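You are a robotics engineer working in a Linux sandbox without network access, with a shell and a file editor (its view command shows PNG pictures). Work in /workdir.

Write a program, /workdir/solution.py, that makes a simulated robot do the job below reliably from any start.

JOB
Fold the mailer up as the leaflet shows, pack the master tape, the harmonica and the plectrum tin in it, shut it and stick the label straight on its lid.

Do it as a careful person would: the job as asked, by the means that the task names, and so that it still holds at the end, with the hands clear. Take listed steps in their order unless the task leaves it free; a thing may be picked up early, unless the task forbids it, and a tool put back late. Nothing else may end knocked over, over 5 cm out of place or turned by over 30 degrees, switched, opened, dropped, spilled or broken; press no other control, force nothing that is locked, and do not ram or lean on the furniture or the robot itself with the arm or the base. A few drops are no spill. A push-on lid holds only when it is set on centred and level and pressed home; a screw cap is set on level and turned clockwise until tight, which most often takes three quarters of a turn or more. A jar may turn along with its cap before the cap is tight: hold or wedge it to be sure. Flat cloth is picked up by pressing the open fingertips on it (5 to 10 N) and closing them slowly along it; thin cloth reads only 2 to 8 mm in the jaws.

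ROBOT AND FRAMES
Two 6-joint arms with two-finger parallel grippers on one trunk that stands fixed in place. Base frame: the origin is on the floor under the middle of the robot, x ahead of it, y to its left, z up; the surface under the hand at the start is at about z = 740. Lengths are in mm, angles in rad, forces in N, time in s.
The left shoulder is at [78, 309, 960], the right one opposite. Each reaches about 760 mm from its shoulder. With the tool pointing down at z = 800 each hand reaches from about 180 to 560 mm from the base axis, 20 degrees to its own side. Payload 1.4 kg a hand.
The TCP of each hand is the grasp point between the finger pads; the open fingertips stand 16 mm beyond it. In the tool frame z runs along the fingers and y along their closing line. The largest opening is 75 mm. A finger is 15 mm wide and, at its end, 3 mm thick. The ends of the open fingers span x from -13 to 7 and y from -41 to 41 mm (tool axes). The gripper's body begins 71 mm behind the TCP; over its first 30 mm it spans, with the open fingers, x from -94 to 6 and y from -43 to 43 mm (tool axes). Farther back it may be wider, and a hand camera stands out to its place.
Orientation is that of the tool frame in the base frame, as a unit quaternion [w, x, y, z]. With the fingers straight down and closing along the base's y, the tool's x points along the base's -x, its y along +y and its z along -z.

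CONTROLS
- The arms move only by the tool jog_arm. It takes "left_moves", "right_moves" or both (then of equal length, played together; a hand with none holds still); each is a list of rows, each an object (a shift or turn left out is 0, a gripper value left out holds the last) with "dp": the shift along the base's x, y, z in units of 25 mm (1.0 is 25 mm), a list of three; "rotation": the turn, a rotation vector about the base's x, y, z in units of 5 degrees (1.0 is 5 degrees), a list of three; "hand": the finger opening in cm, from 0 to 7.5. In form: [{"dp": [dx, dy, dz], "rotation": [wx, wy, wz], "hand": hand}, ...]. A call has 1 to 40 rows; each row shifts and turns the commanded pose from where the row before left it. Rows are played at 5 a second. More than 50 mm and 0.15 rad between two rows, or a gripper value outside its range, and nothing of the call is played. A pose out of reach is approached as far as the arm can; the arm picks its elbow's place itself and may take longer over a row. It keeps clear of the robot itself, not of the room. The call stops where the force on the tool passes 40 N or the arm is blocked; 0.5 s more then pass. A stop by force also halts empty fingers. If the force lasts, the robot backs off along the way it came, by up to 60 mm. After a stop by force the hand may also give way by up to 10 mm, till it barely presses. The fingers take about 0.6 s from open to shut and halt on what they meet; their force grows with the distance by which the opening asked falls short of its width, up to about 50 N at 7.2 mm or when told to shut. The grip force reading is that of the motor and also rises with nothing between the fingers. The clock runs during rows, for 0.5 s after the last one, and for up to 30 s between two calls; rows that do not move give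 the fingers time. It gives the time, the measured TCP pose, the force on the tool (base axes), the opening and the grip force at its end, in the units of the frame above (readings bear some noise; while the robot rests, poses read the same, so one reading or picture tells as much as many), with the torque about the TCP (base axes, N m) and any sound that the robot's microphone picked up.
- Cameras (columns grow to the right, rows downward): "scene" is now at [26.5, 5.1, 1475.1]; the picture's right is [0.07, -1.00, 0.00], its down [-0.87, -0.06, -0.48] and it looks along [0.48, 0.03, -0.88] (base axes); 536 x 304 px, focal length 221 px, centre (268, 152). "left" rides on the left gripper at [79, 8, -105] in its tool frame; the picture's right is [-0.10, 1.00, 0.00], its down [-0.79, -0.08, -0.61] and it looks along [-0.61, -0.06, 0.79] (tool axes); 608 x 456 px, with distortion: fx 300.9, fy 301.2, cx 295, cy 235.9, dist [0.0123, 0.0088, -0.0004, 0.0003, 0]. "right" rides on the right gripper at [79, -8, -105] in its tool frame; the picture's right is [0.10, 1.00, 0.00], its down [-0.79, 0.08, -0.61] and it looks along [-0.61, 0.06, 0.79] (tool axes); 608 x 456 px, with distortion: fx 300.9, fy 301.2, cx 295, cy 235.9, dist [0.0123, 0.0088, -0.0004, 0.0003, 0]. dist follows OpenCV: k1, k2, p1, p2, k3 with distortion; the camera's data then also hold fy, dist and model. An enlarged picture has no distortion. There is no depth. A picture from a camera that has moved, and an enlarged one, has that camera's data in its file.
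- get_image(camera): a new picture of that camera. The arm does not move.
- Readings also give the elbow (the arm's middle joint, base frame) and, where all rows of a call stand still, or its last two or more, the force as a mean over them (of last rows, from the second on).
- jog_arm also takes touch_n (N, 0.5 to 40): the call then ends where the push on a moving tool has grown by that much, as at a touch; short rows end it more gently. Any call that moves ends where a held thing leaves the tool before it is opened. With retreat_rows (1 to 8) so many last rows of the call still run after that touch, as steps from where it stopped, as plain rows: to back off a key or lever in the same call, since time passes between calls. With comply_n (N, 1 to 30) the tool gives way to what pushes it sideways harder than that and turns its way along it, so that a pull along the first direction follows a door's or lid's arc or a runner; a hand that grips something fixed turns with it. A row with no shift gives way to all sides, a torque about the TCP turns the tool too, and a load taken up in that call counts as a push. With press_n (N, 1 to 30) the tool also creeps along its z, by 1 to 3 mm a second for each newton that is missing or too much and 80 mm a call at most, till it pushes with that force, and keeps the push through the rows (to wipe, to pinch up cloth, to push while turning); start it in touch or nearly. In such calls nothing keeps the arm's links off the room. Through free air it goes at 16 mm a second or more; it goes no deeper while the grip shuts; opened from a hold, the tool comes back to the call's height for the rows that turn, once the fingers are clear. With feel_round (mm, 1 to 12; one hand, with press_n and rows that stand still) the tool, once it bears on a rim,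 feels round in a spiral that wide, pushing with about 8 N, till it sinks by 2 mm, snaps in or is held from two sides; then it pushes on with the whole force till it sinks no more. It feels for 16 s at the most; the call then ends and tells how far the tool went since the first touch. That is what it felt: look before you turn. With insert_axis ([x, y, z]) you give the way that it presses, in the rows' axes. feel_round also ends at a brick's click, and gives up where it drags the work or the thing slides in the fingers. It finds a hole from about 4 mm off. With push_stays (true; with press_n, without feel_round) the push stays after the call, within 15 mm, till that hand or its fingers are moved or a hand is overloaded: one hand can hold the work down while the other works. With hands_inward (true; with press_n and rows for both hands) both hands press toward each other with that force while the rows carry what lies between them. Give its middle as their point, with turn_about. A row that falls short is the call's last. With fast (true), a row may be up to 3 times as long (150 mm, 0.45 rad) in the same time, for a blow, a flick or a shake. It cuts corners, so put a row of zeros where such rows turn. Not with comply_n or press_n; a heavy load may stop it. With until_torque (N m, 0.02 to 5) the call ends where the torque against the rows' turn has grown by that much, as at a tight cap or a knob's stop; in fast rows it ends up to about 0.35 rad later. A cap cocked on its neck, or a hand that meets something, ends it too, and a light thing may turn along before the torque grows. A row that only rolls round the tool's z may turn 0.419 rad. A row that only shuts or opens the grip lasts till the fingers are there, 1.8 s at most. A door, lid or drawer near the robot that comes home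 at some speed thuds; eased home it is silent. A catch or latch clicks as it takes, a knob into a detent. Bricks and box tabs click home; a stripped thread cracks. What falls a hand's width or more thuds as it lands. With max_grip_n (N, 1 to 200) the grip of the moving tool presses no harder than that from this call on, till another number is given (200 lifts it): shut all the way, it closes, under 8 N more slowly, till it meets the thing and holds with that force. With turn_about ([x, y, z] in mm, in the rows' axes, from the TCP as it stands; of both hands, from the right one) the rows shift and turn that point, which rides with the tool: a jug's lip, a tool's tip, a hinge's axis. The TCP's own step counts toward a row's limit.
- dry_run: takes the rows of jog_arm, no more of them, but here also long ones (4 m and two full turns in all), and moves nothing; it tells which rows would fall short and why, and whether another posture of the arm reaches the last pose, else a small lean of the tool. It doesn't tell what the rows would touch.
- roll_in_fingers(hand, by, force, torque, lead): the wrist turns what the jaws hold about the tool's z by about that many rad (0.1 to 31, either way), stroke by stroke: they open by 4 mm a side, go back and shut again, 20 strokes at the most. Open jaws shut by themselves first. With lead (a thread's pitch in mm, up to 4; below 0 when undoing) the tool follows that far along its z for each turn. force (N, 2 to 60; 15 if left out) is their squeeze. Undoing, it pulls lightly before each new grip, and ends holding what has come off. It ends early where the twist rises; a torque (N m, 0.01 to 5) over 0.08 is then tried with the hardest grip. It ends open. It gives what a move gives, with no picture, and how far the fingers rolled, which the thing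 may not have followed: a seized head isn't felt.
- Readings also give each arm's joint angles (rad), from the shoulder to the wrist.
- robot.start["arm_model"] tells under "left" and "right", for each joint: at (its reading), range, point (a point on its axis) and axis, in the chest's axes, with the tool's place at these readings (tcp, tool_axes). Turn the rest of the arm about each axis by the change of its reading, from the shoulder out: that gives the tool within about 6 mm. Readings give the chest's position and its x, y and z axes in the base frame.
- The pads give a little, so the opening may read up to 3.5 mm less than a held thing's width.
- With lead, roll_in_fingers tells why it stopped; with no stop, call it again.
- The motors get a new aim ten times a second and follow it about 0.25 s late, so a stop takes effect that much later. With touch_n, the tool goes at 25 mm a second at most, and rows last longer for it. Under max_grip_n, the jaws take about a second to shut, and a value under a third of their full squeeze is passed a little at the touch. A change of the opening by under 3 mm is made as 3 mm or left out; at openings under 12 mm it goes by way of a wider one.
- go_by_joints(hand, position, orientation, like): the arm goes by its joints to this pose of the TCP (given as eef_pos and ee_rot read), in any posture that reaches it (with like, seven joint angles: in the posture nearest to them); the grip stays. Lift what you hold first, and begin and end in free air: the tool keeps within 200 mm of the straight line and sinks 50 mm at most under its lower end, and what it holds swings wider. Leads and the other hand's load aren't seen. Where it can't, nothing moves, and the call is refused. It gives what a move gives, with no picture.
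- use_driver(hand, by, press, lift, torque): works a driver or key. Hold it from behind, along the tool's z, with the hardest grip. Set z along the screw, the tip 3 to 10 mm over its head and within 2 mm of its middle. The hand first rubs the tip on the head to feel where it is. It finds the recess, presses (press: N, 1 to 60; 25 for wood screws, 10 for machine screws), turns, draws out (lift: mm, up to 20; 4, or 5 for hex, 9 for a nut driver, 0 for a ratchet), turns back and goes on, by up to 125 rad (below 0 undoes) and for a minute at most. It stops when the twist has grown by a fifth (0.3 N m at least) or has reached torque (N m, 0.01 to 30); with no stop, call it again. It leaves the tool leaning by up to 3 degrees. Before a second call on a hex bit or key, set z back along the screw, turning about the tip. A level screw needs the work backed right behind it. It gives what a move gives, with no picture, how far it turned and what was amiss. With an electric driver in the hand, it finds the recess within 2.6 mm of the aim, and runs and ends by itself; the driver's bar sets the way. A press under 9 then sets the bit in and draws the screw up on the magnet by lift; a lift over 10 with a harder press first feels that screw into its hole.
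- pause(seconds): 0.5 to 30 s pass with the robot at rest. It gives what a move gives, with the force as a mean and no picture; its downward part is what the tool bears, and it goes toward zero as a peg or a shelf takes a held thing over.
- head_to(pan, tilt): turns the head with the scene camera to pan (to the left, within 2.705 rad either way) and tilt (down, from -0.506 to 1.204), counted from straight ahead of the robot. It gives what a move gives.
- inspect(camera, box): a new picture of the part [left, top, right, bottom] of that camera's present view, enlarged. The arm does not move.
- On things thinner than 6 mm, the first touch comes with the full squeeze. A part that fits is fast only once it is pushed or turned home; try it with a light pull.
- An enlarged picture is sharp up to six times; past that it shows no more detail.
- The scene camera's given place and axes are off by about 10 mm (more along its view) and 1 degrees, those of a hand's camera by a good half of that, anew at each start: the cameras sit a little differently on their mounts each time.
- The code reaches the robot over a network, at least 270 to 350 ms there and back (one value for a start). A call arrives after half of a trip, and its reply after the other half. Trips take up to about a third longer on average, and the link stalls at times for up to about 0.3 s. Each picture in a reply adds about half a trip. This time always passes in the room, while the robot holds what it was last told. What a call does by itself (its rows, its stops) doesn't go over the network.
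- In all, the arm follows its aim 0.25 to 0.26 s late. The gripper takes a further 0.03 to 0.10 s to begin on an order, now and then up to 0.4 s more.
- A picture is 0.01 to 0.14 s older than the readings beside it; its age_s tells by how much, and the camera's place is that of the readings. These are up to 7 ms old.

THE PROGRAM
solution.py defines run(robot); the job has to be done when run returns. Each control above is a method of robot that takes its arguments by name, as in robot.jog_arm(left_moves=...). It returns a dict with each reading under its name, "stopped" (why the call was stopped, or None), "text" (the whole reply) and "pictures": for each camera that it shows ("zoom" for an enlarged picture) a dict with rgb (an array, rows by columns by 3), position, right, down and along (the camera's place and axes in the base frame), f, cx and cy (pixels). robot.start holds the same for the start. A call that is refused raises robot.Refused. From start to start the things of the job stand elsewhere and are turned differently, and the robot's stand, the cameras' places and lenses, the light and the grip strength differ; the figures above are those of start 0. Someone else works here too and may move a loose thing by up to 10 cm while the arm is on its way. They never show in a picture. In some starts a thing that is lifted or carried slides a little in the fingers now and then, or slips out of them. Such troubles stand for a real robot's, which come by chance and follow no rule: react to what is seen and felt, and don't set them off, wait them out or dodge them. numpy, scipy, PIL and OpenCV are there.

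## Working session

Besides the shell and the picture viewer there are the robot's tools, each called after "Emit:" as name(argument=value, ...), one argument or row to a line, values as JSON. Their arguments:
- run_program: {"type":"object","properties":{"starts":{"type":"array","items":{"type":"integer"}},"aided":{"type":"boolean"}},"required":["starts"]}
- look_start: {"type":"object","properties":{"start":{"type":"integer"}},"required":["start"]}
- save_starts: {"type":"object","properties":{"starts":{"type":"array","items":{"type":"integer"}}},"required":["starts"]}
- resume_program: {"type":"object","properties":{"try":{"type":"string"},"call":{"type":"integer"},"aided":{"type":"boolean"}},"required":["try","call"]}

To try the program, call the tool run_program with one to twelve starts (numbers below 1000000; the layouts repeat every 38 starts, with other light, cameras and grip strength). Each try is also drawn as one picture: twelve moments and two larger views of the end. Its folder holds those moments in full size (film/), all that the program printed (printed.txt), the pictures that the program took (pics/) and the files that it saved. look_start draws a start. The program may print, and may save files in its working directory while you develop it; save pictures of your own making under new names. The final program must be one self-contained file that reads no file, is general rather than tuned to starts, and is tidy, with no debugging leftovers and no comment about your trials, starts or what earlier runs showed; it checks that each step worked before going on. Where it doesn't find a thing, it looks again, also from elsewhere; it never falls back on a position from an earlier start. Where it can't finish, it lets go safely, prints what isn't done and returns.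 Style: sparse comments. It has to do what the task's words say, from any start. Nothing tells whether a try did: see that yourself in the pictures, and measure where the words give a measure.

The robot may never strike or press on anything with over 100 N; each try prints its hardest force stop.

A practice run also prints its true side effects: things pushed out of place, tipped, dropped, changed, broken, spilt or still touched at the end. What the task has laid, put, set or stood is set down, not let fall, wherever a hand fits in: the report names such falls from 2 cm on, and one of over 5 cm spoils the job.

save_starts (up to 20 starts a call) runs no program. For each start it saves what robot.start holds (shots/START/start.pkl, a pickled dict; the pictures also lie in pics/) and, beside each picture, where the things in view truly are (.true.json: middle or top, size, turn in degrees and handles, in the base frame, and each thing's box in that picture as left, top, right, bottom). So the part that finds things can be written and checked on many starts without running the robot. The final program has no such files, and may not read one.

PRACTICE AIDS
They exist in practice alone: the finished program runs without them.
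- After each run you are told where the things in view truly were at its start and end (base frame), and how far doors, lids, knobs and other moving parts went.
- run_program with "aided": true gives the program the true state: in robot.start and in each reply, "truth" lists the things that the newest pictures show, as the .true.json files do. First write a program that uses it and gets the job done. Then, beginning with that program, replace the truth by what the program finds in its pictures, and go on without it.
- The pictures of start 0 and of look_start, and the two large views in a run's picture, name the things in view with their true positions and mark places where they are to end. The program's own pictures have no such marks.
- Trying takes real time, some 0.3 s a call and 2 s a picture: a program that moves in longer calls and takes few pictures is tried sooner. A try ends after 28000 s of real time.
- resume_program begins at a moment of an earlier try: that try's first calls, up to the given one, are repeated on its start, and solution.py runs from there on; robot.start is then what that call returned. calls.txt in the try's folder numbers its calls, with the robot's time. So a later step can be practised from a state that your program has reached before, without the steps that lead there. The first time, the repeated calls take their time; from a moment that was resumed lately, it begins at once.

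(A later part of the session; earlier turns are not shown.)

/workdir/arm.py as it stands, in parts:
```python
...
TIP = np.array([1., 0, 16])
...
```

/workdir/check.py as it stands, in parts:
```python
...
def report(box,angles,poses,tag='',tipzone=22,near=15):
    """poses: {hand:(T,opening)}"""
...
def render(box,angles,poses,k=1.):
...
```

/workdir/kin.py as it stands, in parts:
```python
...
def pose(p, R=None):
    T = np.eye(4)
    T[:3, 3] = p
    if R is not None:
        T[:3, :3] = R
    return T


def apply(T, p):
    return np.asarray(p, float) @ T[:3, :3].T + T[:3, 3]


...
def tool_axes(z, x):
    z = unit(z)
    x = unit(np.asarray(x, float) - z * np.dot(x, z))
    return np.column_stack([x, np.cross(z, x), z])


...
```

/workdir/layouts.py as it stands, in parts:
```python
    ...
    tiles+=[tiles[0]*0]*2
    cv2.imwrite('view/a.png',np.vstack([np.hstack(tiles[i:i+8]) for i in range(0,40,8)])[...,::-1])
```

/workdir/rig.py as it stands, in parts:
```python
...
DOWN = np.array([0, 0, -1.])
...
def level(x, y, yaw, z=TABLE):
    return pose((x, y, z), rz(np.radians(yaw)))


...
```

```bash
cd /workdir
cat > geo.py <<'E'
from rig import *

EDGE = np.array([-7, 2.8, 13.])


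def axes(out, near, spin, side=1):
    """Fingers down, camera toward -y; then spun, leaned toward -y and leaned outward (degrees)."""
    out, near, spin = np.radians([out * side, near * side ** 0, spin * side])
    return ry(out) @ rx(near) @ rz(spin) @ tool_axes(DOWN, (0, -1, 0))


def flap_axes(lean, twist, spin, way):
    lean, twist, spin = np.radians([lean, twist * way, spin * way])
    return ry(lean) @ rx(twist) @ rz(spin) @ tool_axes(DOWN, (0, -way, 0))


def placed(frame, point, R, tip=TIP):
    R = frame[:3, :3] @ R
    return pose(apply(frame, point) - R @ tip, R)


def crease(box, x, y, outward):
    return box @ level(x, y, outward, 1.5)


def polar(angle, r, y=0., behind=0.):
    return ry(-np.radians(angle)) @ (r, y, -behind)
E
cat > t2.py <<'E'
from check import *
from geo import *
import sys
for x0,y0 in ((400,0),(370,50),(450,-50)):
    box=level(x0,y0,-90); print('BOX',x0,y0)
    hold=placed(box,(-5,42,3),axes(45,0,90,-1))
    F=crease(box,0,-56.5,-90)
    for th,t,psi,yaw in ((0,-3,0,12),(10,-8,10,12),(20,-15,30,12),(28,10,30,0),(38,30,30,0)):
        T=placed(F,polar(th,71,28),flap_axes(t,psi,yaw,-1),EDGE*(1,-1,1))
        print(report(box,{'front':th},{'left':(hold,0),'right':(T,0)},f'lift{th}'))
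    for th,t,psi in ((60,45,30),(90,35,30),(120,25,30),(140,20,30)):
        T=placed(F,polar(th,58,35,3),flap_axes(t,psi,0,-1))
        print(report(box,{'front':th},{'left':(hold,0),'right':(T,0)},f'fold{th}'))
    under=placed(box,(50,108,40),ry(0)@rz(np.radians(18))@axes(76,0,0))
    for th in (84,60,38):
        P=placed(F,polar(th,45,-25),flap_axes(90-th,-15,0,1)); tb=F@pose((0,0,0),ry(np.radians(max(0,74-th))))@inv(F)@box
        print(report(tb,{'front':74 if th<74 else 84},{'left':(P,3),'right':(under,0)},f'tilt{th}'))
    hold=placed(box,(-45,-10,3),axes(45,0,90,-1)); G=crease(box,0,56.5,90)
    ims=[]
    for th,out,az in ((37,76,18),(55,68,20),(75,58,20),(95,50,20),(120,45,20),(140,42,20)):
        T=placed(G,polar(th,63,-50,5),rz(np.radians(-90+az))@axes(out,0,0))
        st=(box,{'front':84,'back':th},{'left':(hold,0),'right':(T,0)})
        print(report(*st,f'back{th}'))
        if th in(37,140): ims.append(render(*st))
    if x0==400: cv2.imwrite('view/a.png',np.vstack(ims))
E
python3 t2.py
```

```text
BOX 400 0
lift0 | l m49(j4) tab18  | r m51(j3) tab58  | hands 62
lift10 | l m49(j4) tab18  | r m55(j3) tab68  | hands 51
lift20 | l m49(j4) tab18  | r m56(j2) tab64 front:11 | hands 34
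lift28 | l m49(j4) tab18  | r m35(j2) tab76 front:11 | hands 95
lift38 | l m49(j4) tab18  | r m24(j2) tab71 front:11 | hands 123
fold60 | l m49(j4) tab18  | r m19(j2) tab68 front:6 | hands 112
fold90 | l m49(j4) tab18  | r m29(j2) tab88 front:9 | hands 81
fold120 | l m49(j4) tab18  | r m41(j2) tab91 front:14 | hands 42
fold140 | l m49(j4) tab18 front:10 | r m48(j2) tab82  | hands 19
tilt84 | l m26(j3) tab83 front:-0 | r m-27(j3) tab17 wingR:15 | hands 105
tilt60 | l m47(j3) tab61 front:-0 | r m-27(j3) tab17 lid:-1 bearR:-1 wingR:-1 | hands 117
tilt38 | l m35(j4) tab28 front:-0 | r m-27(j3) tab17  | hands 122
back37 | l m48(j4) tab18 front:12 fearL:7 | r m-29(j3) tab13 back:-0 lid:-1 bearR:2 wingR:-1 | hands 139
back55 | l m48(j4) tab18 front:12 fearL:7 | r m-18(j3) tab40 back:1 lid:-1 bearR:4 wingR:-1 | hands 124
back75 | l m48(j4) tab18 front:12 fearL:7 | r m-2(j3) tab67 back:5 lid:-0 bearR:7 wingR:-1 | hands 108
back95 | l m48(j4) tab18 front:12 lid:9 fearL:7 wingL:10 | r m20(j3) tab84 back:8 lid:6 bearR:11 wingR:7 | hands 97
back120 | l m48(j4) tab18 front:12 back:3 lid:-1 tuck:7 fearL:7 bearL:-1 wingL:-20 | r m31(j3) tab84 back:13 lid:12 wingR:12 | hands 93
back140 | l m48(j4) tab18 front:12 back:-1 lid:-1 fearL:7 bearL:-1 wingL:-1 | r m38(j3) tab75  | hands 90
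BOX 370 50
lift0 | l m47(j4) tab18  | r m47(j3) tab58  | hands 62
lift10 | l m47(j4) tab18  | r m54(j3) tab68  | hands 51
lift20 | l m47(j4) tab18  | r m57(j2) tab64 front:11 | hands 34
lift28 | l m47(j4) tab18  | r m40(j2) tab76 front:11 | hands 95
lift38 | l m47(j4) tab18  | r m32(j2) tab71 front:11 | hands 123
fold60 | l m47(j4) tab18  | r m28(j2) tab68 front:6 | hands 112
fold90 | l m47(j4) tab18  | r m35(j2) tab88 front:9 | hands 81
fold120 | l m47(j4) tab18  | r m45(j2) tab91 front:14 | hands 42
fold140 | l m47(j4) tab18 front:10 | r m51(j2) tab82  | hands 19
tilt84 | l m36(j3) tab83 front:-0 | r m-7(j3) tab17 wingR:15 | hands 121
tilt60 | l m55(j3) tab61 front:-0 | r m-7(j3) tab17 lid:-1 bearR:-1 wingR:-1 | hands 150
tilt38 | l m35(j4) tab28 front:-0 | r m-7(j3) tab17  | hands 157
back37 | l m46(j2) tab18 front:12 fearL:7 | r m-8(j3) tab13 back:-0 lid:-1 bearR:2 wingR:-1 | hands 139
back55 | l m46(j2) tab18 front:12 fearL:7 | r m-2(j3) tab40 back:1 lid:-1 bearR:4 wingR:-1 | hands 124
back75 | l m46(j2) tab18 front:12 fearL:7 | r m27(j3) tab67 back:5 lid:-0 bearR:7 wingR:-1 | hands 108
back95 | l m46(j2) tab18 front:12 lid:9 fearL:7 wingL:10 | r m35(j3) tab84 back:8 lid:6 bearR:11 wingR:7 | hands 97
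back120 | l m46(j2) tab18 front:12 back:3 lid:-1 tuck:7 fearL:7 bearL:-1 wingL:-20 | r m42(j3) tab84 back:13 lid:12 wingR:12 | hands 93
back140 | l m46(j2) tab18 front:12 back:-1 lid:-1 fearL:7 bearL:-1 wingL:-1 | r m46(j4) tab75  | hands 90
BOX 450 -50
lift0 | l m50(j4) tab18  | r m51(j3) tab58  | hands 62
lift10 | l m50(j4) tab18  | r m52(j3) tab68  | hands 51
lift20 | l m50(j4) tab18  | r m55(j4) tab64 front:11 | hands 34
lift28 | l m50(j4) tab18  | r m37(j2) tab76 front:11 | hands 95
lift38 | l m50(j4) tab18  | r m23(j2) tab71 front:11 | hands 123
fold60 | l m50(j4) tab18  | r m17(j2) tab68 front:6 | hands 112
fold90 | l m50(j4) tab18  | r m30(j2) tab88 front:9 | hands 81
fold120 | l m50(j4) tab18  | r m44(j2) tab91 front:14 | hands 42
fold140 | l m50(j4) tab18 front:10 | r m52(j2) tab82  | hands 19
tilt84 | l m1(j3) tab83 front:-0 | r m-58(j3) tab17 wingR:15 | hands 83
tilt60 | l m36(j3) tab61 front:-0 | r m-58(j3) tab17 lid:-1 bearR:-1 wingR:-1 | hands 83
tilt38 | l m35(j4) tab28 front:-0 | r m-58(j3) tab17  | hands 90
back37 | l m50(j4) tab18 front:12 fearL:7 | r m-59(j3) tab13 back:-0 lid:-1 bearR:2 wingR:-1 | hands 139
back55 | l m50(j4) tab18 front:12 fearL:7 | r m-45(j3) tab40 back:1 lid:-1 bearR:4 wingR:-1 | hands 124
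back75 | l m50(j4) tab18 front:12 fearL:7 | r m-26(j3) tab67 back:5 lid:-0 bearR:7 wingR:-1 | hands 108
back95 | l m50(j4) tab18 front:12 lid:9 fearL:7 wingL:10 | r m-11(j3) tab84 back:8 lid:6 bearR:11 wingR:7 | hands 97
back120 | l m50(j4) tab18 front:12 back:3 lid:-1 tuck:7 fearL:7 bearL:-1 wingL:-20 | r m8(j3) tab84 back:13 lid:12 wingR:12 | hands 93
back140 | l m50(j4) tab18 front:12 back:-1 lid:-1 fearL:7 bearL:-1 wingL:-1 | r m20(j3) tab75  | hands 90
```

View /workdir/view/a.png

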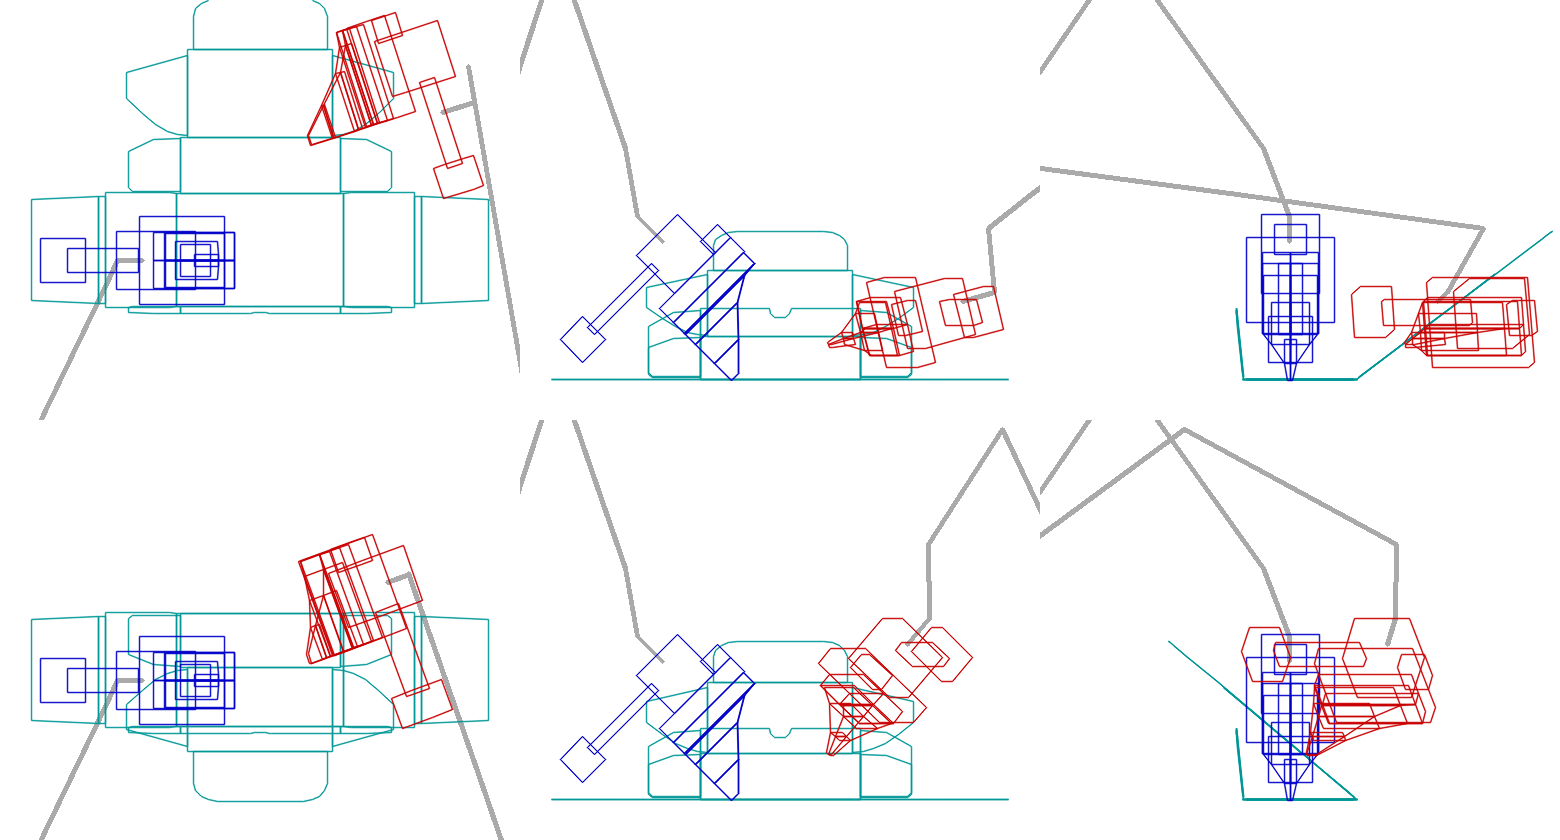

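```bash
cd /workdir && ls && wc -l *.py
```

```text
__pycache__
an1.pkl
an1.py
an2.py
an3.py
an4.py
an5.py
an6.py
an7.py
arm.py
check.py
dev.py
dev2.py
draw.py
geo.py
kin.py
layouts.py
model.py
mont.py
pics
rect.py
rig.py
runs
shots
solution.py
start0
start21.py
t1.py
t2.py
view
   20 an1.py
   25 an2.py
   14 an3.py
   12 an4.py
   11 an5.py
   10 an6.py
   11 an7.py
  116 arm.py
   63 check.py
   68 dev.py
   52 dev2.py
    7 draw.py
   27 geo.py
   95 kin.py
   26 layouts.py
  183 model.py
   19 mont.py
   23 rect.py
  280 rig.py
   20 solution.py
    6 start21.py
   18 t1.py
   25 t2.py
 1131 total
```

```bash
cd /workdir && cat kin.py model.py
```

```text
import numpy as np
from scipy.spatial.transform import Rotation as Rot

SIDE = {'left': 1, 'right': -1}
Q_LOW = np.array([-2.583, -1.536, 0.035, -1.536, 0.035, -2.059])
Q_HIGH = np.array([3.019, 2.059, 3.054, 1.536, 3.107, 2.059])


def unit(v):
    v = np.asarray(v, float)
    return v / np.linalg.norm(v)


def rot(axis, deg):
    return Rot.from_rotvec(unit(axis) * np.radians(deg)).as_matrix()


def rx(a):
    c, s = np.cos(a), np.sin(a)
    return np.array([[1, 0, 0], [0, c, -s], [0, s, c]])


def ry(a):
    c, s = np.cos(a), np.sin(a)
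    return np.array([[c, 0, s], [0, 1, 0], [-s, 0, c]])


def rz(a):
    c, s = np.cos(a), np.sin(a)
    return np.array([[c, -s, 0], [s, c, 0], [0, 0, 1]])


def pose(p, R=None):
    T = np.eye(4)
    T[:3, 3] = p
    if R is not None:
        T[:3, :3] = R
    return T


def apply(T, p):
    return np.asarray(p, float) @ T[:3, :3].T + T[:3, 3]


def inv(T):
    return pose(-T[:3, :3].T @ T[:3, 3], T[:3, :3].T)


def rotvec(R):
    return Rot.from_matrix(R).as_rotvec()


def turn(v):
    return Rot.from_rotvec(v).as_matrix()


def tool_axes(z, x):
    z = unit(z)
    x = unit(np.asarray(x, float) - z * np.dot(x, z))
    return np.column_stack([x, np.cross(z, x), z])


def chain(hand, q):
    """Joint points, joint axes and the tool pose for six joint angles."""
    s = SIDE[hand]
    steps = [((60, 300 * s, 960), rz, -s * q[0], (0, 0, -s)),
             ((20, 0, 0), ry, q[1], (0, 1, 0)),
             ((0, 0, 264), ry, q[2] - np.pi / 2, (0, 1, 0)),
             ((245, 0, 60), ry, q[3] - np.pi / 2, (0, 1, 0)),
             ((0, 0, -74), rx, s * (q[4] - np.pi / 2), (s, 0, 0)),
             ((0, 0, -35.3), rz, s * q[5], (0, 0, s))]
    p, R, points, axes = np.zeros(3), np.eye(3), [], []
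    for shift, f, angle, axis in steps:
        p = p + R @ shift
        R = R @ f(angle)
        points.append(p)
        axes.append(R @ axis)
    return np.array(points), np.array(axes), pose(p + R @ (-44, 0, -131), R @ np.diag([-1., 1, -1]))


def ik(hand, T):
    """Joint angles for a tool pose and the margin (rad) to the nearest limit."""
    s = SIDE[hand]
    w = apply(T, (-44, 0, -166.3)) - (60, 300 * s, 960)
    heading = np.arctan2(w[1], w[0])
    M = rz(-heading) @ T[:3, :3] @ np.diag([-1., 1, -1])
    pitch, yaw, roll = np.arctan2(M[0, 2], M[2, 2]), -np.arcsin(np.clip(M[1, 2], -1, 1)), np.arctan2(M[1, 0], M[1, 1])
    a, b = np.hypot(w[0], w[1]) - 20 + 74 * np.sin(pitch), w[2] + 74 * np.cos(pitch)
    fore, d = np.hypot(245, 60), np.hypot(a, b)
    c = (d * d - 264 ** 2 - fore ** 2) / (2 * 264 * fore)
    bend = np.arccos(np.clip(c, -1, 1))
    q1 = np.arctan2(a, b) - np.arctan2(fore * np.sin(bend), 264 + fore * np.cos(bend))
    q2 = bend + np.arctan2(60, 245)
    q = np.array([-s * heading, q1, q2, pitch + np.pi - q1 - q2, np.pi / 2 + s * yaw, s * roll])
    return q, min((q - Q_LOW).min(), (Q_HIGH - q).min(), bend if c < 1 else 1 - c)
import cv2
from scipy.ndimage import map_coordinates
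from kin import *


def mirrored(points, sx=1, sy=1):
    return [(x * sx, y * sy) for x, y in points]


def both_sides(half):
    return half + mirrored(half[::-1], -1)


def both_ends(half):
    return half + mirrored(half[::-1], 1, -1)


def make_panels():
    """name: (parent, point on the crease, axis of the crease, outline); x to the right, y toward the lid."""
    panels = {
        'floor': (None, None, None, both_sides([(83.3, -56.5), (83.3, 56.5)])),
        'front': ('floor', (0, -56.5), (-1, 0), both_sides([(80, -56.5), (80, -127.4), (11, -127.4), (9.5, -122), (5.5, -118)])),
        'back': ('floor', (0, 56.5), (1, 0), both_sides([(80, 56.5), (80, 127.2)])),
        'lid': ('back', (0, 127.2), (1, 0), both_sides([(72.3, 127.2), (72.3, 237.2)])),
        'tuck': ('lid', (0, 237.2), (1, 0), both_sides([(67, 237.2), (67, 278), (64.5, 288), (59, 295), (52, 299.5), (43, 301.3)]))}
    ear = [(80, 59.2), (127.5, 59.2), (131.7, 63.5), (131.7, 109.5), (106.5, 123.5), (80, 125.4)]
    wing = [(72.3, 129.5), (83, 130.5), (93, 134.5), (105, 143), (118, 157), (133.2, 175.5), (133.2, 208), (72.3, 229.5)]
    for s, n in ((-1, 'L'), (1, 'R')):
        for name, parent, x, outline in (
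                ('outer', 'floor', 83.3, both_ends([(83.3, 56.5), (91, 57.9), (154.3, 57.9)])),
                ('top', 'outer' + n, 154.3, both_ends([(154.3, 53.7), (161.1, 53.6)])),
                ('inner', 'top' + n, 161.1, both_ends([(161.1, 53.6), (228.7, 50.8)])),
                ('fear', 'front', 80, mirrored(ear, 1, -1)), ('bear', 'back', 80, ear), ('wing', 'lid', 72.3, wing)):
            panels[name + n] = (parent, (s * x, 0), (0, -s), mirrored(outline, s))
    return panels


PANELS = make_panels()
CARD = 1.0


def panel_poses(angles):
    out = {'floor': pose((0, 0, CARD))}
    for name, (parent, point, axis, _) in PANELS.items():
        if parent:
            a = np.radians(angles.get(name, 0))
            R = rx(a * axis[0]) if axis[0] else ry(a * axis[1])
            p = np.array([*point, 0.])
            out[name] = out[parent] @ pose(p - R @ p, R)
    return out


def make_samples(step=4):
    out = {}
    for name, (_, _, _, outline) in PANELS.items():
        a = np.array(outline, float)
        b = np.roll(a, -1, 0)
        way = np.sign(np.sum(a[:, 0] * b[:, 1] - a[:, 1] * b[:, 0]))
        rows = []
        for p, q in zip(a, b):
            n = int(np.linalg.norm(q - p) / step)
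            d = unit(q - p)
            rows += [(*(p + (q - p) * (i + .5) / n), 0, *d * way, 0) for i in range(n)]
        out[name] = np.array(rows)
    return out


SAMPLES = make_samples()


class View:
    def __init__(self, pic):
        self.rgb = pic['rgb']
        self.T = pose(pic['position'], np.column_stack([pic['right'], pic['down'], pic['along']]))
        self.T[:3, :3] = Rot.from_matrix(self.T[:3, :3]).as_matrix()
        self.f = np.array([pic['f'], pic.get('fy', pic['f'])])
        self.c = np.array([pic['cx'], pic['cy']]) - .5
        self.k = pic.get('dist', [0, 0, 0, 0, 0])
        self.size = self.rgb.shape[1::-1]
        smooth = cv2.GaussianBlur(self.rgb.astype('f4'), (0, 0), .8)
        r, g, b = np.moveaxis(smooth, -1, 0)
        self.smooth = smooth
        self.chroma = (g + b) / 2 - r
        self.teal = (self.chroma > .09 * (r + g + b) + 2) & (g - r > .09 * (r + g + b) + 2) & (b - r > .4 * (g - r))

    def project(self, points, T=None):
        c = apply(inv(self.T if T is None else T), points)
        xy = c[..., :2] / np.maximum(c[..., 2:], 10)
        r2 = np.minimum(np.sum(xy ** 2, -1, keepdims=True), 4)
        k1, k2, p1, p2 = self.k[:4]
        skew = 2 * xy * (xy @ (p2, p1))[..., None] + r2 * (p2, p1)
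        return (xy * (1 + k1 * r2 + k2 * r2 ** 2) + skew) * self.f + self.c

    def rays(self, pixels):
        xy = (np.asarray(pixels, float) - self.c) / self.f
        r2 = np.sum(xy ** 2, -1, keepdims=True)
        xy = xy / (1 + self.k[0] * r2 + self.k[1] * r2 ** 2)
        return np.concatenate([xy, np.ones_like(r2)], -1) @ self.T[:3, :3].T

    def on_level(self, pixels, z):
        d = self.rays(pixels)
        return self.T[:3, 3] + d * ((z - self.T[2, 3]) / d[..., 2:])

    def sample(self, image, pixels, order=1):
        return map_coordinates(image, [pixels[..., 1], pixels[..., 0]], order=order, mode='nearest')

    def inside(self, pixels, margin=2):
        return np.all((pixels > margin) & (pixels < np.array(self.size) - 1 - margin), -1)


def silhouette(view, box, angles, T=None):
    mask = np.zeros(view.size[::-1], np.uint8)
    for name, P in panel_poses(angles).items():
        outline = np.array([(x, y, 0) for x, y in PANELS[name][3]])
        uv = view.project(apply(box @ P, outline), T)
        cv2.fillPoly(mask, [np.round(uv * 8).astype(np.int32)], 1, shift=3)
    return mask


def find_edges(view, box, angles, reach, T=None, names=None):
    """Points of the model's outline, and where the teal ends beside each of them in the picture."""
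    mask = silhouette(view, box, angles, T)
    found = {}
    steps = np.arange(-reach - 3, reach + 3.1, .5)
    for name, P in panel_poses(angles).items():
        if names and name not in names:
            continue
        s = SAMPLES[name]
        uv = view.project(apply(box @ P, s[:, :3]), T)
        d = view.project(apply(box @ P, s[:, :3] + s[:, 3:]), T) - uv
        n = d[:, ::-1] * (1, -1) / (np.linalg.norm(d, axis=1, keepdims=True) + 1e-9)
        a, b = (view.sample(mask, uv + k * n, 0).astype(int) for k in (2.5, -2.5))
        n = n * (b - a)[:, None]
        ok = (a != b) & view.inside(uv) & (view.sample(mask, uv + 6 * n, 0) == 0)
        if not ok.any():
            continue
        line = uv[ok, None] + steps[:, None] * n[ok, None]
        chroma, teal = view.sample(view.chroma, line), view.sample(view.teal.astype('f4'), line) > .5
        fall = (chroma[:, 4:-8] - chroma[:, 8:-4])
        good = teal[:, :-12] & ~teal[:, 12:] & view.inside(line[:, 12:]) & view.inside(line[:, :-12])
        if view.hidden is not None:
            good &= view.sample(view.hidden, line[:, 12:], 0) == 0
        i = np.argmax(fall * good / (1 + (steps[6:-6] / reach) ** 2), 1).clip(1, fall.shape[1] - 2)
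        j = np.arange(len(i))
        lo, mid, hi = fall[j, i - 1], fall[j, i], fall[j, i + 1]
        shift = steps[6:-6][i] + .25 * np.clip((lo - hi) / np.minimum(lo - 2 * mid + hi, -1e-3), -2, 2)
        keep = good[j, i] & (mid > 3)
        found[name] = (s[ok][keep, :3], n[ok][keep], (uv[ok] + shift[:, None] * n[ok])[keep], ok.sum())
    return found


def edge_errors(view, box, angles, edges, T=None):
    poses = panel_poses(angles)
    out = [np.sum((view.project(apply(box @ poses[name], p), T) - uv) * n, 1) for name, (p, n, uv, _) in edges.items()]
    return np.concatenate(out + [np.zeros(0)])


def fit(views, state, sigma, reaches=(16, 10, 6, 4, 3, 3), names=None):
    """Robust fit of parameters x; state(x) gives the box pose, its angles and the camera poses."""
    sigma = np.asarray(sigma, float)
    x = np.zeros(len(sigma))
    for reach in reaches:
        box, angles, cams = state(x * sigma)
        edges = [find_edges(v, box, angles, reach, T, names) for v, T in zip(views, cams)]

        def errors(y):
            box, angles, cams = state(y * sigma)
            return np.concatenate([edge_errors(v, box, angles, e, T) for v, e, T in zip(views, edges, cams)])
        for _ in range(3):
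            e = errors(x)
            J = np.column_stack([(errors(x + .01 * d) - e) * 100 for d in np.eye(len(x))])
            w = .1 / (1 + (e / (reach / 3)) ** 2) ** 2 * (3 / reach) ** 2
            H = J.T @ (J * w[:, None]) + np.eye(len(x))
            x = x - np.linalg.solve(H, J.T @ (w * e) + x)
    e = errors(x)
    total = sum(v[3] for d in edges for v in d.values())
    return x * sigma, np.linalg.inv(H) * np.outer(sigma, sigma), int(np.sum(np.abs(e) < 1.5)), total


def nudge(x):
    return pose(x[:3], turn(np.radians(x[3:6])))

View.hidden = None
```

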